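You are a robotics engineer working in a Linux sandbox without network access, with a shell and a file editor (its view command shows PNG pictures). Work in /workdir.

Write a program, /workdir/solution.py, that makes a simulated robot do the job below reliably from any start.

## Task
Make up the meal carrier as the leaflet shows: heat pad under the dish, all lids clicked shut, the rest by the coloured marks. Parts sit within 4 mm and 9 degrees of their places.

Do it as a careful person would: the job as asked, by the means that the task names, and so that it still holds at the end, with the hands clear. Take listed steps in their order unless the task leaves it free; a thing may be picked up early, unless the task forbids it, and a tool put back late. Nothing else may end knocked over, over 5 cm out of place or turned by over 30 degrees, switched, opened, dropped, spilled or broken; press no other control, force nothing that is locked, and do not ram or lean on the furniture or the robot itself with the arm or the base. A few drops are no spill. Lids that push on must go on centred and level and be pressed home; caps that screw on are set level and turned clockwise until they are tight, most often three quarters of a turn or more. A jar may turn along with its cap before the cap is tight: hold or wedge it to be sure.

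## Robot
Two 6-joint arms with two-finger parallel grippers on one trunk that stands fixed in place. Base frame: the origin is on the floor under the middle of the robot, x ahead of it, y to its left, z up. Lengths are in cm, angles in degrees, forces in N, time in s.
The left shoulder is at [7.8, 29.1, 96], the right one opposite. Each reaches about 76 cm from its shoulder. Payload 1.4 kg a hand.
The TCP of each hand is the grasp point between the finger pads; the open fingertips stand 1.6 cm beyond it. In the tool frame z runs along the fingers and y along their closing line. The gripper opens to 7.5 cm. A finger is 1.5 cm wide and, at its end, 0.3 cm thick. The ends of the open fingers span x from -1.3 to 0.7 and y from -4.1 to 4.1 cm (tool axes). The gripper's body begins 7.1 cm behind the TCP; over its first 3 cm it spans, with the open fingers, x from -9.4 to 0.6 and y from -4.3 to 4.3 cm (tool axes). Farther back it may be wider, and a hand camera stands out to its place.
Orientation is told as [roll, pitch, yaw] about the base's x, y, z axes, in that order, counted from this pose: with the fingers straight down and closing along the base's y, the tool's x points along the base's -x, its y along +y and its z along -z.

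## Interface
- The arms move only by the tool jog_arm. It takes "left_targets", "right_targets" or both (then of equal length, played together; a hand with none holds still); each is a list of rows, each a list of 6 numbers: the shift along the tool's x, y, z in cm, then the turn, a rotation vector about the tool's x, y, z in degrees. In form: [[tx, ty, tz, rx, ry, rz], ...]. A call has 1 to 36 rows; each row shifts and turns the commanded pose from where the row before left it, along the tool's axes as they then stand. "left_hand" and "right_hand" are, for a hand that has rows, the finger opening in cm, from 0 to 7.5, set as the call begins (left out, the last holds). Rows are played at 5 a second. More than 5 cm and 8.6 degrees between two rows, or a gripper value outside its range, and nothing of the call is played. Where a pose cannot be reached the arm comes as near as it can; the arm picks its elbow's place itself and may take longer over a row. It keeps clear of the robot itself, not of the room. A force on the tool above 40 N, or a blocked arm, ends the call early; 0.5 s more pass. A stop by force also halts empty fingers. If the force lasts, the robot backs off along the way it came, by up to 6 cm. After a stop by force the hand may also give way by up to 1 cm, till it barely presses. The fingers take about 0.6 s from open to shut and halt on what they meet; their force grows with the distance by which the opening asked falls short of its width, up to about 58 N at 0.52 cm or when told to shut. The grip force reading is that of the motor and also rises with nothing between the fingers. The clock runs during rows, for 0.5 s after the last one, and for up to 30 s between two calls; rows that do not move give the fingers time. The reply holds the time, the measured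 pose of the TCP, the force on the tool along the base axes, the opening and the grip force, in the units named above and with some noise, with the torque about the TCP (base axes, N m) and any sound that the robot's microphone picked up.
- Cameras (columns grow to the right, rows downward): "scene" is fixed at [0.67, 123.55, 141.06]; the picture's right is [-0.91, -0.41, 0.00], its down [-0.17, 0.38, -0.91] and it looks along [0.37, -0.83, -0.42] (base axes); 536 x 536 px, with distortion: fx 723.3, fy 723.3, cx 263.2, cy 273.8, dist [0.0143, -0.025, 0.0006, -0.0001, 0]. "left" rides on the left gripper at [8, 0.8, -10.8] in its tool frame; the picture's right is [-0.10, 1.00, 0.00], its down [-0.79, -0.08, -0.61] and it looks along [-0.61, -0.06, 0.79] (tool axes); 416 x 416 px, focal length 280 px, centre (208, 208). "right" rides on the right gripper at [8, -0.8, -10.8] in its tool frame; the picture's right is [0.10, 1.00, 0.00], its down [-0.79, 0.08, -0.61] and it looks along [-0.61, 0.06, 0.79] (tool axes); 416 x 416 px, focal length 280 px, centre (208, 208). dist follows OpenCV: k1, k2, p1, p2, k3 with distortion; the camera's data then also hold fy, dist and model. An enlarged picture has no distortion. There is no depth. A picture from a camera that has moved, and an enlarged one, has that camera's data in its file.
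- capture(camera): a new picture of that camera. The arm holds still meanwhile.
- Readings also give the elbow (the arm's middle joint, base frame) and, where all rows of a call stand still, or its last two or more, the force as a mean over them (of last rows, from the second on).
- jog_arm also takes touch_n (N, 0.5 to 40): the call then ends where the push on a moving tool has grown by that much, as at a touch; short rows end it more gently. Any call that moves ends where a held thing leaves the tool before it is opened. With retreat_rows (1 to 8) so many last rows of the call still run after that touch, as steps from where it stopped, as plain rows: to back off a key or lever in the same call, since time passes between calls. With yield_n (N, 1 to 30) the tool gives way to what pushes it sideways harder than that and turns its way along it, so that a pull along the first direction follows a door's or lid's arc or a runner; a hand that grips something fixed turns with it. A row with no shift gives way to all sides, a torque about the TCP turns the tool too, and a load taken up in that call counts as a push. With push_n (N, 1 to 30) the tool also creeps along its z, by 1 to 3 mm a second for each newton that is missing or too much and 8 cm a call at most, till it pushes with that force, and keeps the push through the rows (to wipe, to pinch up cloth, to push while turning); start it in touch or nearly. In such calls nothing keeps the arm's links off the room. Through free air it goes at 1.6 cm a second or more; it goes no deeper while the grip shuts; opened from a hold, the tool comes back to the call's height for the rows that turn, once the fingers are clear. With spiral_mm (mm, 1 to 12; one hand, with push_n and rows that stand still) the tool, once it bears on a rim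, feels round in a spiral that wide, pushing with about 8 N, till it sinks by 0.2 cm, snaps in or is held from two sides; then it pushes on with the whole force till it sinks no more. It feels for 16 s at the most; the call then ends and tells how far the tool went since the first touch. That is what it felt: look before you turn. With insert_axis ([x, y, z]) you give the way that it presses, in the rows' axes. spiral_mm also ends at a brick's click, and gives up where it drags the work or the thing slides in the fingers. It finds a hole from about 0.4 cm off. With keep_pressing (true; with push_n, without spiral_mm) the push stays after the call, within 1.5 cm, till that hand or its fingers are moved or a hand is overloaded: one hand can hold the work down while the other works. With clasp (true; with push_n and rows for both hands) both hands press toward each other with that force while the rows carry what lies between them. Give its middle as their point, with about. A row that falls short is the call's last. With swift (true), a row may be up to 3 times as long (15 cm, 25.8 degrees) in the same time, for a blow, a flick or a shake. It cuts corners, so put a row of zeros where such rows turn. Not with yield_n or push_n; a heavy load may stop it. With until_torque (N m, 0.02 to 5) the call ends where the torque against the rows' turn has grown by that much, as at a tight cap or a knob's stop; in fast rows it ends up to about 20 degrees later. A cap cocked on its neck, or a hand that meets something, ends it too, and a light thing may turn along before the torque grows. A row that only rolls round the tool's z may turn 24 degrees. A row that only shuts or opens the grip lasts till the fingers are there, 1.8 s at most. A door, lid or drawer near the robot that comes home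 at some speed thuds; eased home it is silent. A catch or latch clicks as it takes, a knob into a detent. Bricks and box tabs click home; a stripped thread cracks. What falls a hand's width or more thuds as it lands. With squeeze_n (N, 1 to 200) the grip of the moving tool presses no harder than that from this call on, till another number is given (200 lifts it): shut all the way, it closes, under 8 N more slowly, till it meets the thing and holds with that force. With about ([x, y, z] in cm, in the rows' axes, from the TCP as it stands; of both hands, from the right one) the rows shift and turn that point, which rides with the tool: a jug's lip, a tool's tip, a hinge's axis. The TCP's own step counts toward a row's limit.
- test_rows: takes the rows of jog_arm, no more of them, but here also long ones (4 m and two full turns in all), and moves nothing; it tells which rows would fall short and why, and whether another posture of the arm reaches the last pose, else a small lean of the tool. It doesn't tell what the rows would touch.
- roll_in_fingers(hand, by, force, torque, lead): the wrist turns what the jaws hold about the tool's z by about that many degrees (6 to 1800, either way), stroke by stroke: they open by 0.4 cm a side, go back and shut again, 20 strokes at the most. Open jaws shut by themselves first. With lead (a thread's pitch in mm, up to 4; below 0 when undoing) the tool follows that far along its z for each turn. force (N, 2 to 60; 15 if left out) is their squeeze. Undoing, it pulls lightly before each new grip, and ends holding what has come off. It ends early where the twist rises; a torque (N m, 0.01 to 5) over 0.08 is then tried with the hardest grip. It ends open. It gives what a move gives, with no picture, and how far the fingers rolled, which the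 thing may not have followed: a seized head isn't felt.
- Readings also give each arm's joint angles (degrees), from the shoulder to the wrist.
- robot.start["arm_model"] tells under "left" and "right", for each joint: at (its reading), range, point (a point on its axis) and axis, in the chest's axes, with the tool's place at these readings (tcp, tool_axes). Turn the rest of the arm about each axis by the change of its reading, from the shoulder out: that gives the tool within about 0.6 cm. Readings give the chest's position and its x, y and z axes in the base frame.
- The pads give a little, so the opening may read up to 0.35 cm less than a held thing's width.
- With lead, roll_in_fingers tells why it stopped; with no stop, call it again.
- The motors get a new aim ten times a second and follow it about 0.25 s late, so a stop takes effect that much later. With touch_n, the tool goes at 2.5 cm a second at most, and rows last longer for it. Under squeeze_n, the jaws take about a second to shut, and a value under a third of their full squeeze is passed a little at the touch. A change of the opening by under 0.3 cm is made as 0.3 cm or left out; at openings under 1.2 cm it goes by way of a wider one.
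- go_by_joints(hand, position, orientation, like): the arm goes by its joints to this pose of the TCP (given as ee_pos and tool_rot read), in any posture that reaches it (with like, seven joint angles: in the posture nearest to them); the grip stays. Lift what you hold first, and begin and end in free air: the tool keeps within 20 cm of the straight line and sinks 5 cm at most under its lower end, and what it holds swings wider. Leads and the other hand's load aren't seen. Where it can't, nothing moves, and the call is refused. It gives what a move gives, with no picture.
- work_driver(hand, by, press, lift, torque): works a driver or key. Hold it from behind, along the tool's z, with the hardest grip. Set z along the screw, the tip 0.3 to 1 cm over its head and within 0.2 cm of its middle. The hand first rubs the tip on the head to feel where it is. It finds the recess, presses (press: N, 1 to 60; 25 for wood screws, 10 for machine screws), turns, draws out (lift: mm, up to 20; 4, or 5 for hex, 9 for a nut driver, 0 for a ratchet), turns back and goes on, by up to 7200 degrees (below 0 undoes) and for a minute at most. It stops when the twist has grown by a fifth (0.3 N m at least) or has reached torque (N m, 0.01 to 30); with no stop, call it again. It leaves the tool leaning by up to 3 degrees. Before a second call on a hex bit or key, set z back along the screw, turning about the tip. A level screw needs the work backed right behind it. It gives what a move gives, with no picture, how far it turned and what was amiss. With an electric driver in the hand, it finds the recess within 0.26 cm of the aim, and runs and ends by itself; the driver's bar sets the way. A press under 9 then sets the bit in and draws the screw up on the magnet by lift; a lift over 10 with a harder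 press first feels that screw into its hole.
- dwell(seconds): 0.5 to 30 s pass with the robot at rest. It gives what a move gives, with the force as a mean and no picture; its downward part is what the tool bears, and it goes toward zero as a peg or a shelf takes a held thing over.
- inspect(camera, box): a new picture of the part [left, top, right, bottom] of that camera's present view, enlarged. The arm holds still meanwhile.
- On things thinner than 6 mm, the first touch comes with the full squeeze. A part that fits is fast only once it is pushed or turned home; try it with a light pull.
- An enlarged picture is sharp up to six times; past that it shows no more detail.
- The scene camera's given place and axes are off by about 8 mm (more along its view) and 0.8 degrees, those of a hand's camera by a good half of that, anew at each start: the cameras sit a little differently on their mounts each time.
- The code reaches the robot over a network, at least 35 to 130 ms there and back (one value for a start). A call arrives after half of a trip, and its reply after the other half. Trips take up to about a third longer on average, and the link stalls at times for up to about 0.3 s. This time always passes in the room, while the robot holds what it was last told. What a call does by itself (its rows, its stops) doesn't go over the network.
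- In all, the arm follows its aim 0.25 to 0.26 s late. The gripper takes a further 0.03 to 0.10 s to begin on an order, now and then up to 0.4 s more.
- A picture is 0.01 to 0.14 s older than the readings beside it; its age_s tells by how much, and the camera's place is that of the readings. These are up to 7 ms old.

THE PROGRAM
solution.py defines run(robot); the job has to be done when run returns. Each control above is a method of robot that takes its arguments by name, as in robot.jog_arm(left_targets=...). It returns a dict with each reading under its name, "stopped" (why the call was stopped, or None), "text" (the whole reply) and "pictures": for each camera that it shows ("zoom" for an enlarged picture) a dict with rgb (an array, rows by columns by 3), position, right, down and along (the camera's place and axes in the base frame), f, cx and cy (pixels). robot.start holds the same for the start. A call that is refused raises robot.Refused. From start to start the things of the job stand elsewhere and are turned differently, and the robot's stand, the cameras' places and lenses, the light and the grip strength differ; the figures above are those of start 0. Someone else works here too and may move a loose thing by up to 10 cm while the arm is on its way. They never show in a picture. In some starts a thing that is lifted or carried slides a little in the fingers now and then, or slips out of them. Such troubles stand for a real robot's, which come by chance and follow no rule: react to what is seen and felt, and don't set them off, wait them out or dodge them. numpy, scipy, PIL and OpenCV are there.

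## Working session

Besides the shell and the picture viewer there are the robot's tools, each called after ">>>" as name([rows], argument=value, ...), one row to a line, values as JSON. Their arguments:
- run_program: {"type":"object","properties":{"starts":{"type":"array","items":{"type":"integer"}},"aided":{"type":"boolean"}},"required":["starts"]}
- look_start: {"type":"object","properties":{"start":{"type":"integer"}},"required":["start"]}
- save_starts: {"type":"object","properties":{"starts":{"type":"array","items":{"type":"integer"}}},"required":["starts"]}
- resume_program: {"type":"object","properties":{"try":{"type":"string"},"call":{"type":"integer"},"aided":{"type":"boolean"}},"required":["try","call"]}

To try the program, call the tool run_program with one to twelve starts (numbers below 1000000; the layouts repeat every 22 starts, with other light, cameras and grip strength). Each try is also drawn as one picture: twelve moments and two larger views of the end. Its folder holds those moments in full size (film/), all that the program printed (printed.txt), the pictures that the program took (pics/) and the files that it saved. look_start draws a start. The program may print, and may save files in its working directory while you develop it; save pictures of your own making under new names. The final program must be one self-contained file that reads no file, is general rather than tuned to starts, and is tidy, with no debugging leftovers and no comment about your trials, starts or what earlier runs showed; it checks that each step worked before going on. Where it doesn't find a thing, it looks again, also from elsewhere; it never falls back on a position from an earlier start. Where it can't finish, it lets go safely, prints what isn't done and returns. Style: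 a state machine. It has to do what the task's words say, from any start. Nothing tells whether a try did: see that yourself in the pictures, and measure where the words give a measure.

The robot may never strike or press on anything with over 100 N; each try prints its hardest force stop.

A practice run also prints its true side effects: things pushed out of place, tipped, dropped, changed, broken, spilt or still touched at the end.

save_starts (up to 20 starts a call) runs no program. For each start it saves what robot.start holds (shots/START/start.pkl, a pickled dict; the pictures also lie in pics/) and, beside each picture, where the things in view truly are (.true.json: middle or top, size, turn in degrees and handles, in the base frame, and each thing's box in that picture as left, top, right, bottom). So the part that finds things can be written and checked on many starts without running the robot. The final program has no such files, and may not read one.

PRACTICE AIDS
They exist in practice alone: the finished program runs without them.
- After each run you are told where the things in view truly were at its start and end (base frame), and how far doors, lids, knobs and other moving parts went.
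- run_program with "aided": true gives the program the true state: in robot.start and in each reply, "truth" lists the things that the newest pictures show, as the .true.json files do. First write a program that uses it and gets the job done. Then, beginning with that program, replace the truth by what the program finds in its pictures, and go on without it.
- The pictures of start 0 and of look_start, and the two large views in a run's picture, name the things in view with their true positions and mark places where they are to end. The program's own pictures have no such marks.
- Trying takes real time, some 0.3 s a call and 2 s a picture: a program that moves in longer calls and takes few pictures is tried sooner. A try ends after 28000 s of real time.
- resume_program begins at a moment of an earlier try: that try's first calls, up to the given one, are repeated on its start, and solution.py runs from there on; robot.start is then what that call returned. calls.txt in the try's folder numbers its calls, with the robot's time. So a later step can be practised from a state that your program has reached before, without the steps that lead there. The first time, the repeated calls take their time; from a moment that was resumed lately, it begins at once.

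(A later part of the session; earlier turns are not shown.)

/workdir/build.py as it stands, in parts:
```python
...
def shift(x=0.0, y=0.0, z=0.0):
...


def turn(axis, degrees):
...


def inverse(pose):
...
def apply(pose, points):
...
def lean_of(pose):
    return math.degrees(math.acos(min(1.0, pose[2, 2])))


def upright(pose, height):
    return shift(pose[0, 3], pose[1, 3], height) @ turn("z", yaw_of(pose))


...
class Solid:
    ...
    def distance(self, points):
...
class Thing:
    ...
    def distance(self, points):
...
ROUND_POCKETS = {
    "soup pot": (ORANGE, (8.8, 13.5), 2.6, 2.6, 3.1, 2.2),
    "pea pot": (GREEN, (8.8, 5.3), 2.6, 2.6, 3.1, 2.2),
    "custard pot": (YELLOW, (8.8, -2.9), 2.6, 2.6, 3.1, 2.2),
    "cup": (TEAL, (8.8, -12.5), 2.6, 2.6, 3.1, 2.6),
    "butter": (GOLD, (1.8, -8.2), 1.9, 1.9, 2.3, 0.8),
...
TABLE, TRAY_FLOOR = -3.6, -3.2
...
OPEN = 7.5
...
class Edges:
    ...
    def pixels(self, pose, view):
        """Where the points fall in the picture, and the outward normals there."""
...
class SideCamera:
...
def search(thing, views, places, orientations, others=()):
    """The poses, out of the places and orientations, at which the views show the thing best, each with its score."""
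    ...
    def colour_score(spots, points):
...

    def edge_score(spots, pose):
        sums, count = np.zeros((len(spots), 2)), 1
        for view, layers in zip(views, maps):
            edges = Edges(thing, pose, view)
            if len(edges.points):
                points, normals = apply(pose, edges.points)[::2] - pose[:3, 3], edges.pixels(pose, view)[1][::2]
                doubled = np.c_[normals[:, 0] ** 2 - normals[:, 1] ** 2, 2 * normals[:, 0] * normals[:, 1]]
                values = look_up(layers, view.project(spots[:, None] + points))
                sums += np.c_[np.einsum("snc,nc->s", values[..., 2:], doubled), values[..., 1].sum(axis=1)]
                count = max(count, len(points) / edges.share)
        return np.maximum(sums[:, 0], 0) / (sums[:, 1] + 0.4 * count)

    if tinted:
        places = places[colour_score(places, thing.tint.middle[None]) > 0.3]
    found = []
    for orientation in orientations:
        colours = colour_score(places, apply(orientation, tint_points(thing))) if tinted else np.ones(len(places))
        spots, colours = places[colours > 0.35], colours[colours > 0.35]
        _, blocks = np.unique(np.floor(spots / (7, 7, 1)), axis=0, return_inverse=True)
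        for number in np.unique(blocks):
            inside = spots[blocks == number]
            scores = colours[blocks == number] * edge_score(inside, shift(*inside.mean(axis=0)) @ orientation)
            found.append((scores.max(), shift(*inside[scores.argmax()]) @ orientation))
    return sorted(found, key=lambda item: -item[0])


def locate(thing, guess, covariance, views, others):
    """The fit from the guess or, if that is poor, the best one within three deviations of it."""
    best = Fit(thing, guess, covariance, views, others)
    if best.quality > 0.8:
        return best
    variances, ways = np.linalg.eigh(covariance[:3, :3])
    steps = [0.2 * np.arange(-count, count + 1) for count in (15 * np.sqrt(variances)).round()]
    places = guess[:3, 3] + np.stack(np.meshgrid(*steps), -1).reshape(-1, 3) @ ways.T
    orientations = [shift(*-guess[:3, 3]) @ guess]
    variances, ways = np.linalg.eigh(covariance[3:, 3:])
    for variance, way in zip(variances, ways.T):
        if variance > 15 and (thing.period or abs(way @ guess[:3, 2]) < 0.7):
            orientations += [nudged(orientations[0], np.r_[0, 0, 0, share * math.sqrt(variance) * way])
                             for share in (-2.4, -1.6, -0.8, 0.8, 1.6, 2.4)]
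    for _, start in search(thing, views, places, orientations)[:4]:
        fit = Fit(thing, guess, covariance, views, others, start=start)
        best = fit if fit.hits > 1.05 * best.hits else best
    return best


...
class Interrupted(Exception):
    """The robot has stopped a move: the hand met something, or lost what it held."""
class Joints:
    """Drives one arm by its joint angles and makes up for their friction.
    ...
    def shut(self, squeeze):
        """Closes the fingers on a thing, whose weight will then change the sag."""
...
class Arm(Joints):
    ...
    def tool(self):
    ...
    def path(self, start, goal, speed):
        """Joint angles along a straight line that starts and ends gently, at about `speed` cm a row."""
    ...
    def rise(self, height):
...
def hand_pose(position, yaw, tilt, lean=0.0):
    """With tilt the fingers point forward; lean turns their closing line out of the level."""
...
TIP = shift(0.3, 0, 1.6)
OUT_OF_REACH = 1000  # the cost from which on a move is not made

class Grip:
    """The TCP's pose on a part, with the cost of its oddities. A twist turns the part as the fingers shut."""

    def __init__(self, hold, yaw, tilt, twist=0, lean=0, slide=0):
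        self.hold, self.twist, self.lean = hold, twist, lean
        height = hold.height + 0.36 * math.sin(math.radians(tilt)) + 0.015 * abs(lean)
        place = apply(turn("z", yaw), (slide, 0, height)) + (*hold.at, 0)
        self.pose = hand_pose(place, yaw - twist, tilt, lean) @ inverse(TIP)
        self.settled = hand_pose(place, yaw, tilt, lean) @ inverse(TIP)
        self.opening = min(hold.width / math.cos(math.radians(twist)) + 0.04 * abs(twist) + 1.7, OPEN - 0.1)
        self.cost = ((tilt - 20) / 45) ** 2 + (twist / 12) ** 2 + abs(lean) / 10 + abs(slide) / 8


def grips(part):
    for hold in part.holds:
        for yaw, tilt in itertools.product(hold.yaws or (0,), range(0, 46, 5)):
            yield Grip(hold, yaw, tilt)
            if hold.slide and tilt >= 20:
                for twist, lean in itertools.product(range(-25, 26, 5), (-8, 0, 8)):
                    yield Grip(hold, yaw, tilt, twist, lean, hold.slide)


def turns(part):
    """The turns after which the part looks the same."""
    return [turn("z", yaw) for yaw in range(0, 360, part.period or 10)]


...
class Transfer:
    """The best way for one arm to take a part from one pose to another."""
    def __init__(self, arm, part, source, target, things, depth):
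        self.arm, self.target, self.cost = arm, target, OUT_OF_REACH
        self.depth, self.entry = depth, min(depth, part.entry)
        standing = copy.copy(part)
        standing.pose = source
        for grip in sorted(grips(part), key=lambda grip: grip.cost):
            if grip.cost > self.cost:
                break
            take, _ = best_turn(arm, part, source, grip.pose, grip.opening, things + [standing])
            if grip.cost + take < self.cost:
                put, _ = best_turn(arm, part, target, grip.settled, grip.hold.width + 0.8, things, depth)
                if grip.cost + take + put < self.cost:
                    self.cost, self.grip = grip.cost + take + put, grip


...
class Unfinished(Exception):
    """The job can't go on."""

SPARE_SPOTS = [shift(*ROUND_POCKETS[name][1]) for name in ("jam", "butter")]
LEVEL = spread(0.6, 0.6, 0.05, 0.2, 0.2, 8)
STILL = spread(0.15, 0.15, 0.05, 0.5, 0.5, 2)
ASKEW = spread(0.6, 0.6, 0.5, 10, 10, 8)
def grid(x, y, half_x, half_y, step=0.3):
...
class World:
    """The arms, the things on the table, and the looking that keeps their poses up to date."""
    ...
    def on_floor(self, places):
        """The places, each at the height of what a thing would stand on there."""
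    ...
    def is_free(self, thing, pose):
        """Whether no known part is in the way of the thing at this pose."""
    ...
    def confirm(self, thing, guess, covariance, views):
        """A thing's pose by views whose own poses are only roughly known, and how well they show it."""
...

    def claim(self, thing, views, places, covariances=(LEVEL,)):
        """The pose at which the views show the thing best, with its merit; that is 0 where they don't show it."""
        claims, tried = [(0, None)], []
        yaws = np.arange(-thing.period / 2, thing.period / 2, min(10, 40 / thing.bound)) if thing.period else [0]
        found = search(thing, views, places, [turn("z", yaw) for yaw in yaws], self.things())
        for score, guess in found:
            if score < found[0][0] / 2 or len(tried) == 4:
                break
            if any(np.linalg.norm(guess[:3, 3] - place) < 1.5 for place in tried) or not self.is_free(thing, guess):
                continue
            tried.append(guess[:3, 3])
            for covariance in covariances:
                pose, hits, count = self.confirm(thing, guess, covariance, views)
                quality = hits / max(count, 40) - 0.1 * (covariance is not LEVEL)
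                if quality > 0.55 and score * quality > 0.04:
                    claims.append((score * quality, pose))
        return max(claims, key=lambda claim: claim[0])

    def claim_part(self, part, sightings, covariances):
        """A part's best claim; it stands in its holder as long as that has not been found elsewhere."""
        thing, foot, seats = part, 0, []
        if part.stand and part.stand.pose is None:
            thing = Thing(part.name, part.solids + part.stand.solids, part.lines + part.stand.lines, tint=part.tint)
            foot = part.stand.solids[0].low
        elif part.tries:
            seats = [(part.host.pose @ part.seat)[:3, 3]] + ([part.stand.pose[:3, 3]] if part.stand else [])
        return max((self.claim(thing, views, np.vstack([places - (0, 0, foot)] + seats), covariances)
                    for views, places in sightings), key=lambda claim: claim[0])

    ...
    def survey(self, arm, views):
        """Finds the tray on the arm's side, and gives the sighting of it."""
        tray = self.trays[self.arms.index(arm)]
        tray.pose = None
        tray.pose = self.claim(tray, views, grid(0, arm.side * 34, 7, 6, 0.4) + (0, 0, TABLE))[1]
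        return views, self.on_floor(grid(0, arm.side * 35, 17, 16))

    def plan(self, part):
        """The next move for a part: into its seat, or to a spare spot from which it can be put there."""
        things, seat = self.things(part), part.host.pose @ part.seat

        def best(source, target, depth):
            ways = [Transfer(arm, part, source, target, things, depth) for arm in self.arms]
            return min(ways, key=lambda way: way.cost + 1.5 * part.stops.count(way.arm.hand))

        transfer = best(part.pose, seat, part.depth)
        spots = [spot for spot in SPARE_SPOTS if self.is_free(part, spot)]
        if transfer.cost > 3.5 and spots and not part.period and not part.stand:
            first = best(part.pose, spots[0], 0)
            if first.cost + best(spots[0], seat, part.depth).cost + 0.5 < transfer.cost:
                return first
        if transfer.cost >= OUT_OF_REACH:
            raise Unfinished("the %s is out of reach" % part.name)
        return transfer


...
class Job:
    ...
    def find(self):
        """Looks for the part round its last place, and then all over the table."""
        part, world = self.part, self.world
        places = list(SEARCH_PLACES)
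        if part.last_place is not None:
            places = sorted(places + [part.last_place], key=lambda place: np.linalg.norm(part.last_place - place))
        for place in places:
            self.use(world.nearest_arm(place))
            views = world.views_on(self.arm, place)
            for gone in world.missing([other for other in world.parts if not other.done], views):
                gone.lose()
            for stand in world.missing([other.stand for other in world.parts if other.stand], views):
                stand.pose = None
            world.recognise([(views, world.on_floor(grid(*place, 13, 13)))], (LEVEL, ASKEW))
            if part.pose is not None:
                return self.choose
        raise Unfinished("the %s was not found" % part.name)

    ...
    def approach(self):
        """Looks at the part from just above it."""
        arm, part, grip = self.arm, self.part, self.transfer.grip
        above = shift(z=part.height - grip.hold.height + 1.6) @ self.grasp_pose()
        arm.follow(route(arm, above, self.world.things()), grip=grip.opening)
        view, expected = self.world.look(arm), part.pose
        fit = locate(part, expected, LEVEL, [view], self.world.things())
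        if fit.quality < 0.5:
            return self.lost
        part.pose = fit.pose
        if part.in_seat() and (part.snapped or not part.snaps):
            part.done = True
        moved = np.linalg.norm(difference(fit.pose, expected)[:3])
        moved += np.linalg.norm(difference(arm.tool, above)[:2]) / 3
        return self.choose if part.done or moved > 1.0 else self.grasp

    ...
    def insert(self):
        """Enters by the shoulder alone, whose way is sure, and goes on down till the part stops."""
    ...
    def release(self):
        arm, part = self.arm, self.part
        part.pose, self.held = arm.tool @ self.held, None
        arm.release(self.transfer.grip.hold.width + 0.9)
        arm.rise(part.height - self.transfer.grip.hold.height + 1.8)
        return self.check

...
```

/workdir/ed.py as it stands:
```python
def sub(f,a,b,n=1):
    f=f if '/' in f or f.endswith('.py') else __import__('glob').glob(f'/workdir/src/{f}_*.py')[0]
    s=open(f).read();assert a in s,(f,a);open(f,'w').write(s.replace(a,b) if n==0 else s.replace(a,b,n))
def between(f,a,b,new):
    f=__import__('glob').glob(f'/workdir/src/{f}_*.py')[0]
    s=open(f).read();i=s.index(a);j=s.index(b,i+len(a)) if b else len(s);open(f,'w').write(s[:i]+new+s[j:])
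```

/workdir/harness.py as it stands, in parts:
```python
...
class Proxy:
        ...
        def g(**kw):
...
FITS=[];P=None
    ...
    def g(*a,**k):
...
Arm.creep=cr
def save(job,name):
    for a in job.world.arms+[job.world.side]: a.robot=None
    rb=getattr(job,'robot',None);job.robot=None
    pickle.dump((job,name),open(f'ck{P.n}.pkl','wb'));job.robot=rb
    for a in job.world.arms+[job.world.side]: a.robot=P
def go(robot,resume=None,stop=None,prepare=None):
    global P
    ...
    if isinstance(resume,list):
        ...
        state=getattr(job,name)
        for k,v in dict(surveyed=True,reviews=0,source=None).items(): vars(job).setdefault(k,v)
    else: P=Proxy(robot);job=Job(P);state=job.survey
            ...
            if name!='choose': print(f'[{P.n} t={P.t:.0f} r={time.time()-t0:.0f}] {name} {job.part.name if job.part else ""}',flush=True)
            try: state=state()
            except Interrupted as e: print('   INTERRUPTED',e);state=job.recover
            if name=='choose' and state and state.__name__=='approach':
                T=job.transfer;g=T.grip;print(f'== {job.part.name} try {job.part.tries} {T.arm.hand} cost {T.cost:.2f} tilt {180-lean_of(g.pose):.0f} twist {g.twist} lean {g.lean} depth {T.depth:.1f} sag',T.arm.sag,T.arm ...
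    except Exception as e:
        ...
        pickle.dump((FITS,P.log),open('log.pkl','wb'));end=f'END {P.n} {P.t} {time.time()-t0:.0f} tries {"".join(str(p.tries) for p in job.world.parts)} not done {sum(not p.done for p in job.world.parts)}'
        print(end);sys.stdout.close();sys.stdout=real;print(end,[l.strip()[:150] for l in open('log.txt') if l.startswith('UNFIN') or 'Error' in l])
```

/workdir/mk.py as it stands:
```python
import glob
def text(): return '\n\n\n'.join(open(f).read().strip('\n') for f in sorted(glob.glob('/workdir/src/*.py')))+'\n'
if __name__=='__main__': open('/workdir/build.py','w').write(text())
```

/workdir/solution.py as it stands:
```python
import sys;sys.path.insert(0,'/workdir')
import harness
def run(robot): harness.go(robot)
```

```bash
cd /workdir && cp -r src src_v5 && python3 - <<'E'
from ed import *
sub('a','''def upright(pose, height):''','''def is_toppled(pose):
    return lean_of(pose) > 60


def upright(pose, height):''')
sub('a','math.acos(min(1.0, pose[2, 2]))','math.acos(np.clip(pose[2, 2], -1, 1))')
# search: orientations may hold a shift
sub('c','''                points, normals = apply(pose, edges.points)[::2] - pose[:3, 3], edges.pixels(pose, view)[1][::2]
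''','''                points, normals = apply(orientation, edges.points)[::2], edges.pixels(pose, view)[1][::2]
''')
sub('c','''    def edge_score(spots, pose):
        sums, count = np.zeros((len(spots), 2)), 1
''','''    def edge_score(spots, orientation):
        sums, count, pose = np.zeros((len(spots), 2)), 1, shift(*spots.mean(axis=0)) @ orientation
''')
sub('c','edge_score(inside, shift(*inside.mean(axis=0)) @ orientation)','edge_score(inside, orientation)')
sub('c','colour_score(places, thing.tint.middle[None])','colour_score(places, apply(orientations[0], thing.tint.middle[None]))')
sub('c','''def locate(thing,''','''def level_orientations(thing):
    yaws = np.arange(-thing.period / 2, thing.period / 2, min(10, 40 / thing.bound)) if thing.period else [0]
    return [turn("z", yaw) for yaw in yaws]


def fallen_orientations(part):
    """How a dropped part may lie about its middle: it may lean, and a tall one may be on its side."""
    if part.period:
        leans = [turn("x", 0)] + [turn(axis, lean) for axis in "xy" for lean in (-20, 20)]
        ways = [level @ lean for level in level_orientations(part)[::2] for lean in leans]
    else:
        leans = (20, 40) + ((75, 90, 105) if part.height > 3 * part.solids[0].half_x else ())
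        ways = [turn("x", 0)] + [turn("z", yaw) @ turn("y", lean) for lean in leans for yaw in
                                 np.arange(0, 360, min(20, 130 / part.height) / math.sin(math.radians(lean)))]
    return [way @ shift(*-part.tint.middle) for way in ways]


def locate(thing,''')
# grips
between('g','class Grip:','def turns(part)','''class Grip:
    """The TCP's pose on a part, with the cost of its oddities. A twist turns the part as the fingers shut."""

    def __init__(self, hold, yaw, tilt, best_tilt, twist=0, lean=0, slide=0):
        self.hold, self.twist, self.lean = hold, twist, lean
        height = hold.height + 0.36 * math.sin(math.radians(tilt)) + 0.015 * abs(lean)
        place = apply(turn("z", yaw), (slide, 0, height)) + (*hold.at, 0)
        self.pose = hand_pose(place, yaw - twist, tilt, lean) @ inverse(TIP)
        self.settled = hand_pose(place, yaw, tilt, lean) @ inverse(TIP)
        self.opening = min(hold.width / math.cos(math.radians(twist)) + 0.04 * abs(twist) + 1.7, OPEN - 0.1)
        self.cost = ((tilt - best_tilt) / 45) ** 2 + (twist / 12) ** 2 + abs(lean) / 10 + abs(slide) / 8


def grips(part, source, target):
    """The grips to choose from. A toppled part is taken from near its top to stand it up, else from above."""
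    best_tilts = (110, -70) if is_toppled(target) else (55,) if is_toppled(source) else (20,)
    for hold, best_tilt in itertools.product(part.holds, best_tilts):
        past_axis = is_toppled(source) * np.sign(best_tilt) * min(hold.width / 2 - 0.45, 0.4)
        for yaw, tilt in itertools.product(hold.yaws or (0,), range(best_tilt - 20, best_tilt + 26, 5)):
            yield Grip(hold, yaw, tilt, best_tilt, slide=past_axis)
            if hold.slide and tilt >= best_tilt:
                for twist, lean in itertools.product(range(-25, 26, 5), (-8, 0, 8)):
                    yield Grip(hold, yaw, tilt, best_tilt, twist, lean, hold.slide)


''')
sub('g','sorted(grips(part), key','sorted(grips(part, source, target), key')
between('h','    def claim(self','    def claim_part','''    def claim(self, thing, views, found, covariances=(LEVEL,)):
        """Of the poses that a search has found, the best with its merit; that is 0 if the views don't bear it out."""
        claims, tried = [(0, None)], []
        for score, guess in found:
            if score < found[0][0] / 2 or len(tried) == 4:
                break
            if any(np.linalg.norm(guess[:3, 3] - place) < 1.5 for place in tried) or not self.is_free(thing, guess):
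                continue
            tried.append(guess[:3, 3])
            for covariance in covariances:
                pose, hits, count = self.confirm(thing, guess, covariance, views)
                quality = hits / max(count, 40) - 0.1 * (covariance is not LEVEL)
                if quality > 0.55 and score * quality > 0.04:
                    claims.append((score * quality, pose))
        return max(claims, key=lambda claim: claim[0])

    def claim_level(self, thing, views, places, covariances=(LEVEL,)):
        found = search(thing, views, places, level_orientations(thing), self.things())
        return self.claim(thing, views, found, covariances)

    def claim_fallen(self, part, views, place):
        """The claim of a dropped part, which may lean, lie on its side, or lie on other things."""
        middles = np.vstack([grid(*place, 11, 11, 0.4) + (0, 0, z) for z in np.arange(TABLE + 0.4, 8, 0.4)])
        room = np.min([middles[:, 2] - TABLE] + [thing.distance(middles) for thing in self.things()], axis=0)
        middles = middles[(room > 0.25) & (room < min(part.height / 2, 1.5) + 1.5)]
        found = search(part, views, middles, fallen_orientations(part))[:200]
        return self.claim(part, views, [item for item in found if self.is_free(part, item[1])], (ASKEW,))

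''')
sub('h','max((self.claim(thing, views, np.vstack','max((self.claim_level(thing, views, np.vstack')
sub('h','self.claim(tray, views, grid','self.claim_level(tray, views, grid')
between('h','    def plan(self',None,'''    def spare_spots(self, part):
        """Free poses in which a round part can be set down for a new grip; a toppled one stays on its side."""
        if is_toppled(part.pose):
            lying = shift(z=part.holds[0].width / 2) @ turn("y", 90) @ shift(z=-part.holds[0].height)
            places = self.on_floor(np.array([(x, y) for x in (-8, -2) for y in (-30, 30)]))
            spots = [shift(*place) @ turn("z", yaw) @ lying for place in places for yaw in range(0, 360, 45)]
            return [spot for spot in spots if self.is_free(part, spot)]
        spots = [shift(*ROUND_POCKETS[name][1]) for name in ("jam", "butter") if not part.period and not part.stand]
        return [spot for spot in spots if self.is_free(part, spot)][:1]

    def plan(self, part):
        """The next move for a part: into its seat, or to a spare spot from which it can be put there."""
        things, seat = self.things(part), part.host.pose @ part.seat

        def best(source, target, depth):
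            ways = [Transfer(arm, part, source, target, things, depth) for arm in self.arms]
            return min(ways, key=lambda way: way.cost + 1.5 * part.stops.count(way.arm.hand))

        transfer = best(part.pose, seat, part.depth)
        cost = transfer.cost
        for spot in self.spare_spots(part) if cost > 3.5 else ():
            onward = best(spot, seat, part.depth).cost + 0.5
            first = best(part.pose, spot, 0) if onward < cost else transfer
            if first.cost + onward < cost:
                transfer, cost = first, first.cost + onward
        if cost >= OUT_OF_REACH:
            raise Unfinished("the %s is out of reach" % part.name)
        return transfer
''')
sub('h','''            first = best(part.pose, spot, 0) if onward < cost else transfer
            if first.cost + onward < cost:
''','''            if onward < cost and (first := best(part.pose, spot, 0)).cost + onward < cost:
''')
sub('h','''SPARE_SPOTS = [shift(*ROUND_POCKETS[name][1]) for name in ("jam", "butter")]
''','')
sub('i','''            if part.pose is not None:
                return self.choose
        raise''','''            if part.pose is None and part.tries:
                part.pose = world.claim_fallen(part, views, place)[1]
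            if part.pose is not None:
                return self.choose
        raise''')
sub('i','fit = locate(part, expected, LEVEL, [view]','fit = locate(part, expected, LEVEL if lean_of(expected) < 8 else ASKEW / 4, [view]')
sub('i','''        arm.rise(part.height - self.transfer.grip.hold.height + 1.8)
        return self.check''','''        arm.rise(part.height - self.transfer.grip.hold.height + 1.8)
        return self.check if self.transfer.depth else self.choose''')
sub('harness.py','''        for k,v in dict(surveyed=True''','''        for k,v in dict(stops=0,failures=0,surveyed=True''')
sub('harness.py','''def save(job,name):''','''DROP=dict(parts={},job=None,state=None)
_pl=Joints.play
def pl(s,commands,grip=None,**o):
    job=DROP['job']
    if job and job.part and job.held is not None and DROP['state']=='carry' and job.part.name in DROP['parts'] and len(commands)>8:
        share=DROP['parts'].pop(job.part.name);commands=list(commands);k=int(2+share*(len(commands)-5));w=s.width
        _pl(s,commands[:k]);t=s.tool@job.held;print('   FORCED DROP',job.part.name,'at',t[:3,3])
        _pl(s,commands[k:k+3],grip=min(w+1.5,7.5));_pl(s,[s.command]*4,grip=0);raise Interrupted('forced drop')
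    return _pl(s,commands,grip,**o)
Joints.play=pl
_cf=World.claim_fallen
def cf(s,part,views,place):
    t=time.time();r=_cf(s,part,views,place)
    print(f'   fallen {part.name} at',place,[v.call for v in views],f'merit {r[0]:.3f}','' if r[1] is None else f'{apply(r[1],part.tint.middle)} lean {lean_of(r[1]):.0f} axis {r[1][:3,2]}',f'{time.time()-t:.0f}s')
    if r[1] is not None:
        for v in views: FITS.append(dict(call=v.call,name=part.name,pose=r[1],guess=r[1],view=v.pose,hits=0,count=0,balance=v.balance,free=np.packbits(v.free>.5),others=[(o.name,o.pose) for o in s.things()]))
    return r
World.claim_fallen=cf
def save(job,name):''')
sub('harness.py','def go(robot,resume=None,stop=None,prepare=None):','def go(robot,resume=None,stop=None,prepare=None,drops=None):')
sub('harness.py','''            try: state=state()
''','''            DROP.update(job=job,state=name)
            if drops: DROP['parts']=drops
            try: state=state()
            except Unfinished as e:
                if drops is None: raise
                print('   SKIPPED',e);bad=[job.part];job.reviews=9
                for p in job.world.parts:
                    if p in bad or p.host in bad: p.done=True;bad.append(p)
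                state=job.choose
''')
sub('harness.py',"l.startswith('UNFIN') or","l.startswith('UNFIN') or 'SKIPPED' in l or")
sub('harness.py',"tilt {180-lean_of(g.pose):.0f}","tilt {180-lean_of(g.pose):.0f} src lean {lean_of(job.part.pose):.0f}")
E
python3 mk.py; python3 -c "import harness"; awk 'length>120{print FILENAME": "FNR": "$0}' build.py; cat ev.py; cat lg.py
```

```text
import sys,glob,re,itertools
for run in sorted(sum((glob.glob(f'runs/{a}*') for a in sys.argv[1:]),[])):
    ev=[]
    for l in open(run+'/log.txt'):
        m=re.match(r'\[(\d+) t=\d+ r=\d+\] (lost|put_back|let_go|back_out|tamp|recover|give_up|set_up) ?(.*)',l)
        if m: ev.append((m.group(2)+' '+m.group(3),m.group(1)))
        m=re.match(r'== (.*) try (\d)',l)
        if m and m.group(2)!='1' and not prev.endswith('depth 0.0'): ev.append(('RETRY '+m.group(1),last))
        if m: prev=l.split(' sag')[0]
        m=re.match(r'\[(\d+) ',l)
        if m: last=m.group(1)
        if l.startswith('   !') and 'snap' not in l and 'left the tool' not in l: ev.append((l.strip()[:90],''))
    print(run[5:],'; '.join(k+' '+','.join(x[1] for x in g) for k,g in itertools.groupby(ev,key=lambda e:e[0])))
import sys,re,glob
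# lg.py run first last [width]
run=glob.glob(f'/workdir/runs/{sys.argv[1]}*')[0];a=int(sys.argv[2]);b=int(sys.argv[3]) if len(sys.argv)>3 else 9999;n=0
for l in open(run+'/log.txt'):
    m=re.match(r'\[(\d+) ',l)
    if m: n=int(m.group(1))
    if a<=n<=b:
        l=re.sub(r' sag .*','',l);l=re.sub(r' r=\d+','',l);l=re.sub(r'(?<![\d])0\.','.',l);l=re.sub(r' +',' ',l).replace('[ ','[').replace(' ]',']')
        print(l.rstrip()[:170])
```

```bash
cd /workdir && python3 - <<'E'
from ed import *
sub('i','''        return self.check if self.transfer.depth else self.choose''','''        if self.transfer.depth:
            return self.check
        part.pose = self.goal
        return self.choose''')
E
python3 mk.py; cat > drop.py <<'E'
import sys;sys.path.insert(0,'/workdir')
import harness,numpy as np
def run(robot):
    rng=np.random.default_rng(int(robot.start['pictures']['scene']['rgb'].sum())%100000)
    names=['straw','peg','pepper','salt',rng.choice(['dish lid','cup lid','snap lid']),rng.choice(['jam','butter','spoon','fork','roll','heat pad'])]
    harness.go(robot,drops={str(n):rng.uniform(0.05,1) for n in names})
E
cp drop.py solution.py
```

```text
(no output)
```

>>> run_program(starts=[53,54,55,56,57,58,59,60])

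```text
start 53: the program ran to its end; ended at 1339 s after 711 calls; force stops 0; side effects: none; picture: runs/038_start53/film.png
truly, at the start (base frame, cm): meal carrier middle [48.2, 8.9, 77.8], turned -91.0 degrees; heat pad middle [60.3, 36.6, 77.2], turned -91.0 degrees; dinner dish middle [39.6, 37.1, 78.7], turned -91.0 degrees; finger roll middle [58.7, 49.0, 78.4], turned -91.0 degrees; easy grip fork middle [43.2, 51.7, 77.4], turned -1.0 degrees; easy grip spoon middle [43.2, 46.5, 77.4], turned -1.0 degrees; soup pot middle [45.4, -24.1, 78.9], turned -91.0 degrees; pea pot middle [45.3, -32.4, 78.9], turned -91.0 degrees; custard pot middle [45.5, -15.8, 78.9], turned -91.0 degrees; feeding cup middle [53.6, -32.5, 80.4], turned -91.0 degrees; drinking straw middle [61.0, -33.2, 83.1], turned -91.0 degrees; butter portion middle [53.0, -15.2, 77.3], turned -91.0 degrees; jam portion middle [59.8, -15.2, 77.3], turned -91.0 degrees; little salt pot middle [56.9, -19.4, 78.6], turned -91.0 degrees; little pepper pot middle [61.0, -22.4, 78.6], turned -91.0 degrees; diet peg middle [61.1, -27.7, 78.3], turned -91.0 degrees
truly, at the end (base frame, cm): meal carrier middle [48.2, 8.9, 77.8], turned -91.0 degrees; dinner dish middle [47.4, 19.1, 80.5], turned -91.0 degrees; finger roll middle [47.2, 8.1, 80.4], turned -91.0 degrees; easy grip fork middle [38.9, 24.1, 79.8], turned 88.0 degrees; easy grip spoon middle [43.2, 46.5, 77.4], turned -1.0 degrees; soup pot middle [57.2, 22.3, 79.9], turned -62.0 degrees; pea pot middle [57.2, 14.2, 79.9], turned -38.0 degrees; custard pot middle [57.0, 5.9, 79.9], turned -64.0 degrees; feeding cup middle [57.0, -3.5, 81.0], turned -62.0 degrees; drinking straw middle [56.9, -3.6, 84.2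], turned -54.0 degrees; butter portion middle [50.0, 0.8, 79.7], turned -98.0 degrees; jam portion middle [44.4, 0.8, 79.7], turned -104.0 degrees; little salt pot middle [51.1, -5.8, 80.2], turned -107.0 degrees; little pepper pot middle [47.3, -5.8, 80.2], turned -136.0 degrees; diet peg middle [61.7, -24.5, 77.3], turned -86.0 degrees; dish lid middle [47.4, 19.1, 83.6], turned 89.0 degrees
END 711 1339.0 1795 tries 11211211111211144211 not done 0 ['SKIPPED the peg is out of reach', 'SKIPPED the spoon is out of reach']

start 54: the program ran to its end; ended at 2429 s after 1076 calls; force stops 0; side effects: none; picture: runs/038_start54/film.png
truly, at the start (base frame, cm): meal carrier middle [51.8, 5.4, 77.8], turned -91.0 degrees; heat pad middle [63.8, 33.1, 77.2], turned -91.0 degrees; dinner dish middle [43.1, 33.5, 78.7], turned -91.0 degrees; finger roll middle [62.3, 45.5, 78.4], turned -91.0 degrees; easy grip fork middle [46.8, 48.2, 77.4], turned -1.0 degrees; easy grip spoon middle [46.7, 43.0, 77.4], turned -1.0 degrees; soup pot middle [48.9, -27.6, 78.9], turned -91.0 degrees; pea pot middle [48.8, -35.9, 78.9], turned -91.0 degrees; custard pot middle [49.0, -19.3, 78.9], turned -91.0 degrees; feeding cup middle [57.1, -36.0, 80.4], turned -91.0 degrees; drinking straw middle [64.5, -36.8, 83.1], turned -91.0 degrees; butter portion middle [56.5, -18.7, 77.3], turned -91.0 degrees; jam portion middle [63.3, -18.8, 77.3], turned -91.0 degrees; little salt pot middle [60.4, -23.0, 78.6], turned -91.0 degrees; little pepper pot middle [64.6, -26.0, 78.6], turned -91.0 degrees; diet peg middle [64.6, -31.3, 78.3], turned -91.0 degrees
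truly, at the end (base frame, cm): meal carrier middle [51.8, 5.4, 77.8], turned -91.0 degrees; heat pad middle [50.8, 15.6, 77.4], turned 89.0 degrees; dinner dish middle [51.1, 15.8, 80.5], turned -91.0 degrees; finger roll middle [50.8, 4.6, 80.4], turned -91.0 degrees; easy grip fork middle [42.3, 20.5, 79.8], turned 90.0 degrees; easy grip spoon middle [46.7, 43.0, 77.4], turned -1.0 degrees; soup pot middle [60.8, 18.8, 79.9], turned -21.0 degrees; pea pot middle [60.6, 10.4, 79.9], turned -46.0 degrees; custard pot middle [60.5, 2.5, 79.9], turned -53.0 degrees; feeding cup middle [60.6, -7.2, 81.0], turned -60.0 degrees; drinking straw middle [61.7, -35.7, 76.8], turned -59.0 degrees; butter portion middle [53.6, -2.8, 79.7], turned -98.0 degrees; jam portion middle [48.0, -2.7, 79.7], turned -96.0 degrees; little salt pot middle [54.6, -9.3, 80.2], turned -52.0 degrees; little pepper pot middle [50.8, -9.3, 80.2], turned -77.0 degrees; diet peg middle [40.7, -38.5, 77.3], turned -92.0 degrees
END 1076 2428.6 9559 tries 11311222111111133211 not done 0 ['SKIPPED the straw was not found', 'SKIPPED the peg was not found', 'SKIPPED the spoon is out of reach']

start 55: the program ran to its end; ended at 2008 s after 834 calls; force stops 0; side effects: none; picture: runs/038_start55/film.png
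truly, at the start (base frame, cm): meal carrier middle [48.2, 8.9, 77.8], turned -91.0 degrees; heat pad middle [60.3, 36.6, 77.2], turned -91.0 degrees; dinner dish middle [39.6, 37.1, 78.7], turned -91.0 degrees; finger roll middle [58.7, 49.0, 78.4], turned -91.0 degrees; easy grip fork middle [43.2, 51.7, 77.4], turned -1.0 degrees; easy grip spoon middle [43.2, 46.5, 77.4], turned -1.0 degrees; soup pot middle [45.4, -24.1, 78.9], turned -91.0 degrees; pea pot middle [45.3, -32.4, 78.9], turned -91.0 degrees; custard pot middle [45.5, -15.8, 78.9], turned -91.0 degrees; feeding cup middle [53.6, -32.5, 80.4], turned -91.0 degrees; drinking straw middle [61.0, -33.2, 83.1], turned -91.0 degrees; butter portion middle [53.0, -15.2, 77.3], turned -91.0 degrees; jam portion middle [59.8, -15.2, 77.3], turned -91.0 degrees; little salt pot middle [56.9, -19.4, 78.6], turned -91.0 degrees; little pepper pot middle [61.0, -22.4, 78.6], turned -91.0 degrees; diet peg middle [61.1, -27.7, 78.3], turned -91.0 degrees
truly, at the end (base frame, cm): meal carrier middle [48.2, 8.9, 77.8], turned -91.0 degrees; dinner dish middle [47.5, 19.1, 80.5], turned -91.0 degrees; finger roll middle [47.3, 8.3, 80.4], turned -92.0 degrees; easy grip fork middle [38.8, 24.0, 79.8], turned 89.0 degrees; easy grip spoon middle [43.2, 46.5, 77.4], turned -1.0 degrees; soup pot middle [57.3, 22.4, 79.9], turned -124.0 degrees; pea pot middle [57.2, 14.1, 79.9], turned 2.0 degrees; custard pot middle [57.2, 6.0, 79.9], turned -63.0 degrees; feeding cup middle [57.0, -3.7, 81.0], turned -59.0 degrees; drinking straw middle [51.7, -10.0, 76.4], turned 87.0 degrees; butter portion middle [50.0, 0.8, 79.7], turned -92.0 degrees; jam portion middle [44.4, 0.8, 79.7], turned -100.0 degrees; little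 salt pot middle [51.1, -5.9, 80.2], turned 66.0 degrees; little pepper pot middle [47.3, -5.7, 80.2], turned -75.0 degrees; diet peg middle [43.3, -5.7, 79.7], turned -59.0 degrees; dish lid middle [47.5, 19.1, 83.6], turned 89.0 degrees
END 834 2007.8 9374 tries 11111311212111223311 not done 0 ['SKIPPED the straw was not found', 'SKIPPED the spoon is out of reach']

start 56: the program ran to its end; ended at 1885 s after 822 calls; force stops 0; side effects: none; picture: runs/038_start56/film.png
truly, at the start (base frame, cm): meal carrier middle [51.8, 5.4, 77.8], turned -91.0 degrees; heat pad middle [63.8, 33.1, 77.2], turned -91.0 degrees; dinner dish middle [43.1, 33.5, 78.7], turned -91.0 degrees; finger roll middle [62.2, 45.5, 78.4], turned -91.0 degrees; easy grip fork middle [46.8, 48.2, 77.4], turned -1.0 degrees; easy grip spoon middle [46.7, 43.0, 77.4], turned -1.0 degrees; soup pot middle [48.9, -27.6, 78.9], turned -91.0 degrees; pea pot middle [48.8, -35.9, 78.9], turned -91.0 degrees; custard pot middle [49.0, -19.3, 78.9], turned -91.0 degrees; feeding cup middle [57.1, -36.0, 80.4], turned -91.0 degrees; drinking straw middle [64.5, -36.8, 83.1], turned -91.0 degrees; butter portion middle [56.5, -18.7, 77.3], turned -91.0 degrees; jam portion middle [63.3, -18.8, 77.3], turned -91.0 degrees; little salt pot middle [60.4, -22.9, 78.6], turned -91.0 degrees; little pepper pot middle [64.6, -26.0, 78.6], turned -91.0 degrees; diet peg middle [64.6, -31.3, 78.3], turned -91.0 degrees
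truly, at the end (base frame, cm): meal carrier middle [51.8, 5.4, 77.8], turned -91.0 degrees; dinner dish middle [51.1, 15.7, 80.5], turned -91.0 degrees; finger roll middle [50.9, 4.7, 80.4], turned -90.0 degrees; easy grip fork middle [42.2, 20.6, 79.8], turned 90.0 degrees; easy grip spoon middle [46.7, 43.0, 77.4], turned -1.0 degrees; soup pot middle [60.8, 18.8, 79.9], turned -35.0 degrees; pea pot middle [60.7, 10.6, 79.9], turned -29.0 degrees; custard pot middle [60.6, 2.3, 79.9], turned -47.0 degrees; feeding cup middle [60.6, -7.2, 81.0], turned -65.0 degrees; drinking straw middle [54.9, -28.1, 76.8], turned -73.0 degrees; butter portion middle [53.6, -2.8, 79.7], turned -96.0 degrees; jam portion middle [48.0, -2.7, 79.7], turned -101.0 degrees; little salt pot middle [54.7, -9.5, 80.2], turned -91.0 degrees; little pepper pot middle [50.7, -9.4, 80.2], turned -73.0 degrees; diet peg middle [46.7, -9.4, 79.7], turned -78.0 degrees; dish lid middle [51.1, 15.7, 83.6], turned 89.0 degrees
END 822 1885.3 9268 tries 11111222211111122311 not done 0 ['SKIPPED the straw was not found', 'SKIPPED the spoon is out of reach']

start 57: the program ran to its end; ended at 1794 s after 774 calls; force stops 0; side effects: none; picture: runs/038_start57/film.png
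truly, at the start (base frame, cm): meal carrier middle [48.2, 8.9, 77.8], turned -91.0 degrees; heat pad middle [60.3, 36.6, 77.2], turned -91.0 degrees; dinner dish middle [39.6, 37.1, 78.7], turned -91.0 degrees; finger roll middle [58.7, 49.0, 78.4], turned -91.0 degrees; easy grip fork middle [43.2, 51.7, 77.4], turned -1.0 degrees; easy grip spoon middle [43.2, 46.5, 77.4], turned -1.0 degrees; soup pot middle [45.4, -24.1, 78.9], turned -91.0 degrees; pea pot middle [45.3, -32.4, 78.9], turned -91.0 degrees; custard pot middle [45.5, -15.8, 78.9], turned -91.0 degrees; feeding cup middle [53.6, -32.5, 80.4], turned -91.0 degrees; drinking straw middle [61.0, -33.2, 83.1], turned -91.0 degrees; butter portion middle [53.0, -15.2, 77.3], turned -91.0 degrees; jam portion middle [59.8, -15.2, 77.3], turned -91.0 degrees; little salt pot middle [56.9, -19.4, 78.6], turned -91.0 degrees; little pepper pot middle [61.0, -22.4, 78.6], turned -91.0 degrees; diet peg middle [61.1, -27.7, 78.3], turned -91.0 degrees
truly, at the end (base frame, cm): meal carrier middle [48.3, 8.9, 77.8], turned -91.0 degrees; dinner dish middle [47.3, 19.2, 80.5], turned -91.0 degrees; finger roll middle [47.4, 8.2, 80.4], turned -93.0 degrees; easy grip fork middle [38.6, 24.2, 79.8], turned 89.0 degrees; easy grip spoon middle [43.2, 46.5, 77.4], turned -1.0 degrees; soup pot middle [57.4, 22.4, 79.9], turned -46.0 degrees; pea pot middle [57.2, 14.0, 79.9], turned -23.0 degrees; custard pot middle [57.1, 5.9, 79.9], turned -64.0 degrees; feeding cup middle [57.0, -3.6, 81.0], turned -61.0 degrees; drinking straw middle [64.8, -12.3, 77.5], turned -81.0 degrees; butter portion middle [50.0, 0.7, 79.7], turned -102.0 degrees; jam portion middle [44.4, 0.9, 79.7], turned -97.0 degrees;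 little salt pot middle [51.1, -5.8, 80.2], turned -98.0 degrees; little pepper pot middle [47.3, -5.8, 80.2], turned -56.0 degrees; diet peg middle [59.4, -33.0, 77.3], turned -21.0 degrees; dish lid middle [47.3, 19.2, 83.6], turned 89.0 degrees
END 774 1794.1 8983 tries 11111211211111112211 not done 0 ['SKIPPED the straw was not found', 'SKIPPED the peg was not found', 'SKIPPED the spoon is out of reach']

start 58: the program ran to its end; ended at 1922 s after 1003 calls; force stops 0; side effects: none; picture: runs/038_start58/film.png
truly, at the start (base frame, cm): meal carrier middle [51.8, 5.4, 77.8], turned -91.0 degrees; heat pad middle [63.8, 33.1, 77.2], turned -91.0 degrees; dinner dish middle [43.1, 33.5, 78.7], turned -91.0 degrees; finger roll middle [62.2, 45.5, 78.4], turned -91.0 degrees; easy grip fork middle [46.8, 48.2, 77.4], turned -1.0 degrees; easy grip spoon middle [46.7, 43.0, 77.4], turned -1.0 degrees; soup pot middle [48.9, -27.6, 78.9], turned -91.0 degrees; pea pot middle [48.8, -35.9, 78.9], turned -91.0 degrees; custard pot middle [49.0, -19.3, 78.9], turned -91.0 degrees; feeding cup middle [57.1, -36.0, 80.4], turned -91.0 degrees; drinking straw middle [64.5, -36.8, 83.1], turned -91.0 degrees; butter portion middle [56.5, -18.7, 77.3], turned -91.0 degrees; jam portion middle [63.3, -18.8, 77.3], turned -91.0 degrees; little salt pot middle [60.4, -22.9, 78.6], turned -91.0 degrees; little pepper pot middle [64.6, -26.0, 78.6], turned -91.0 degrees; diet peg middle [64.6, -31.3, 78.3], turned -91.0 degrees
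truly, at the end (base frame, cm): meal carrier middle [51.8, 5.4, 77.8], turned -91.0 degrees; dinner dish middle [51.1, 15.5, 80.5], turned -90.0 degrees; finger roll middle [50.9, 4.7, 80.4], turned -90.0 degrees; easy grip fork middle [42.2, 20.6, 79.8], turned 89.0 degrees; easy grip spoon middle [46.7, 43.0, 77.4], turned -1.0 degrees; soup pot middle [60.9, 18.7, 79.9], turned -31.0 degrees; pea pot middle [60.8, 10.6, 79.9], turned -45.0 degrees; custard pot middle [60.7, 2.3, 79.9], turned -81.0 degrees; feeding cup middle [61.8, -8.5, 83.6], turned -91.0 degrees; drinking straw middle [64.5, -36.8, 83.1], turned -91.0 degrees; butter portion middle [53.7, -2.8, 79.7], turned -97.0 degrees; jam portion middle [48.1, -2.7, 79.7], turned -67.0 degrees; little salt pot middle [60.6, -17.2, 77.5], turned -70.0 degrees; little pepper pot middle [50.9, -9.3, 80.2], turned -113.0 degrees; diet peg middle [46.9, -9.3, 79.7], turned -75.0 degrees; dish lid middle [51.1, 15.5, 83.6], turned 89.0 degrees
END 1003 1921.8 2722 tries 11111229121011122012 not done 0 ['SKIPPED the cup lid could not be put in', 'SKIPPED the salt was not found', 'SKIPPED the spoon is out of reach']

start 59: the program ran to its end; ended at 2195 s after 902 calls; force stops 0; side effects: none; picture: runs/038_start59/film.png
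truly, at the start (base frame, cm): meal carrier middle [48.2, 8.9, 77.8], turned -91.0 degrees; heat pad middle [60.3, 36.6, 77.2], turned -91.0 degrees; dinner dish middle [39.6, 37.0, 78.7], turned -91.0 degrees; finger roll middle [58.7, 49.0, 78.4], turned -91.0 degrees; easy grip fork middle [43.3, 51.7, 77.4], turned -1.0 degrees; easy grip spoon middle [43.2, 46.5, 77.4], turned -1.0 degrees; soup pot middle [45.4, -24.1, 78.9], turned -91.0 degrees; pea pot middle [45.3, -32.4, 78.9], turned -91.0 degrees; custard pot middle [45.5, -15.8, 78.9], turned -91.0 degrees; feeding cup middle [53.6, -32.5, 80.4], turned -91.0 degrees; drinking straw middle [61.0, -33.3, 83.1], turned -91.0 degrees; butter portion middle [53.0, -15.2, 77.3], turned -91.0 degrees; jam portion middle [59.8, -15.3, 77.3], turned -91.0 degrees; little salt pot middle [56.9, -19.4, 78.6], turned -91.0 degrees; little pepper pot middle [61.0, -22.5, 78.6], turned -91.0 degrees; diet peg middle [61.1, -27.8, 78.3], turned -91.0 degrees
truly, at the end (base frame, cm): meal carrier middle [48.2, 8.9, 77.8], turned -91.0 degrees; dinner dish middle [47.4, 19.1, 80.5], turned -91.0 degrees; finger roll middle [47.3, 8.1, 80.4], turned -91.0 degrees; easy grip fork middle [38.8, 24.0, 79.8], turned 90.0 degrees; easy grip spoon middle [43.2, 46.5, 77.4], turned -1.0 degrees; soup pot middle [57.3, 22.3, 79.9], turned -68.0 degrees; pea pot middle [57.2, 14.1, 79.9], turned -22.0 degrees; custard pot middle [57.2, 5.9, 79.9], turned -62.0 degrees; feeding cup middle [56.9, -3.7, 81.0], turned -59.0 degrees; drinking straw middle [57.3, -14.4, 78.5], turned -145.0 degrees; butter portion middle [50.0, -14.1, 78.2], turned -108.0 degrees; jam portion middle [44.4, 0.8, 79.7], turned -100.0 degrees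; little salt pot middle [55.4, -15.0, 77.5], turned 39.0 degrees; little pepper pot middle [47.3, -5.9, 80.2], turned -50.0 degrees; diet peg middle [43.2, -5.7, 79.7], turned 134.0 degrees; dish lid middle [47.4, 19.1, 83.6], turned 89.0 degrees
END 902 2194.6 9455 tries 11111212111111162011 not done 0 ['SKIPPED the straw was not found', 'SKIPPED the butter was not found', 'SKIPPED the salt was not found', 'SKIPPED the spoon is out of reach']

start 60: the program ran to its end; ended at 1563 s after 843 calls; force stops 0; side effects: none; picture: runs/038_start60/film.png
truly, at the start (base frame, cm): meal carrier middle [51.8, 5.4, 77.8], turned -91.0 degrees; heat pad middle [63.8, 33.1, 77.2], turned -91.0 degrees; dinner dish middle [43.1, 33.5, 78.7], turned -91.0 degrees; finger roll middle [62.2, 45.5, 78.4], turned -91.0 degrees; easy grip fork middle [46.8, 48.2, 77.4], turned -1.0 degrees; easy grip spoon middle [46.7, 43.0, 77.4], turned -1.0 degrees; soup pot middle [48.9, -27.6, 78.9], turned -91.0 degrees; pea pot middle [48.8, -35.9, 78.9], turned -91.0 degrees; custard pot middle [49.0, -19.3, 78.9], turned -91.0 degrees; feeding cup middle [57.1, -36.0, 80.4], turned -91.0 degrees; drinking straw middle [64.5, -36.8, 83.1], turned -91.0 degrees; butter portion middle [56.5, -18.7, 77.3], turned -91.0 degrees; jam portion middle [63.3, -18.8, 77.3], turned -91.0 degrees; little salt pot middle [60.4, -22.9, 78.6], turned -91.0 degrees; little pepper pot middle [64.6, -26.0, 78.6], turned -91.0 degrees; diet peg middle [64.6, -31.3, 78.3], turned -91.0 degrees
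truly, at the end (base frame, cm): meal carrier middle [51.8, 5.4, 77.8], turned -91.0 degrees; dinner dish middle [51.1, 15.8, 80.5], turned -91.0 degrees; finger roll middle [50.9, 4.6, 80.4], turned -91.0 degrees; easy grip fork middle [42.3, 20.6, 79.8], turned 89.0 degrees; easy grip spoon middle [46.7, 43.0, 77.4], turned -1.0 degrees; soup pot middle [60.7, 18.8, 79.9], turned -32.0 degrees; pea pot middle [60.8, 10.5, 79.9], turned -38.0 degrees; custard pot middle [60.6, 2.3, 79.9], turned -45.0 degrees; feeding cup middle [60.4, -7.2, 81.0], turned -62.0 degrees; drinking straw middle [60.3, -7.2, 84.3], turned -57.0 degrees; butter portion middle [53.6, -2.8, 79.7], turned -63.0 degrees; jam portion middle [48.0, -2.7, 79.7], turned -68.0 degrees; little salt pot middle [54.6, -9.3, 80.2], turned -94.0 degrees; little pepper pot middle [50.8, -9.3, 80.2], turned -70.0 degrees; diet peg middle [46.8, -9.3, 79.7], turned 105.0 degrees; dish lid middle [51.1, 15.8, 83.6], turned 90.0 degrees
END 843 1563.4 2109 tries 11111223111211132212 not done 0 ['SKIPPED the spoon is out of reach']
```

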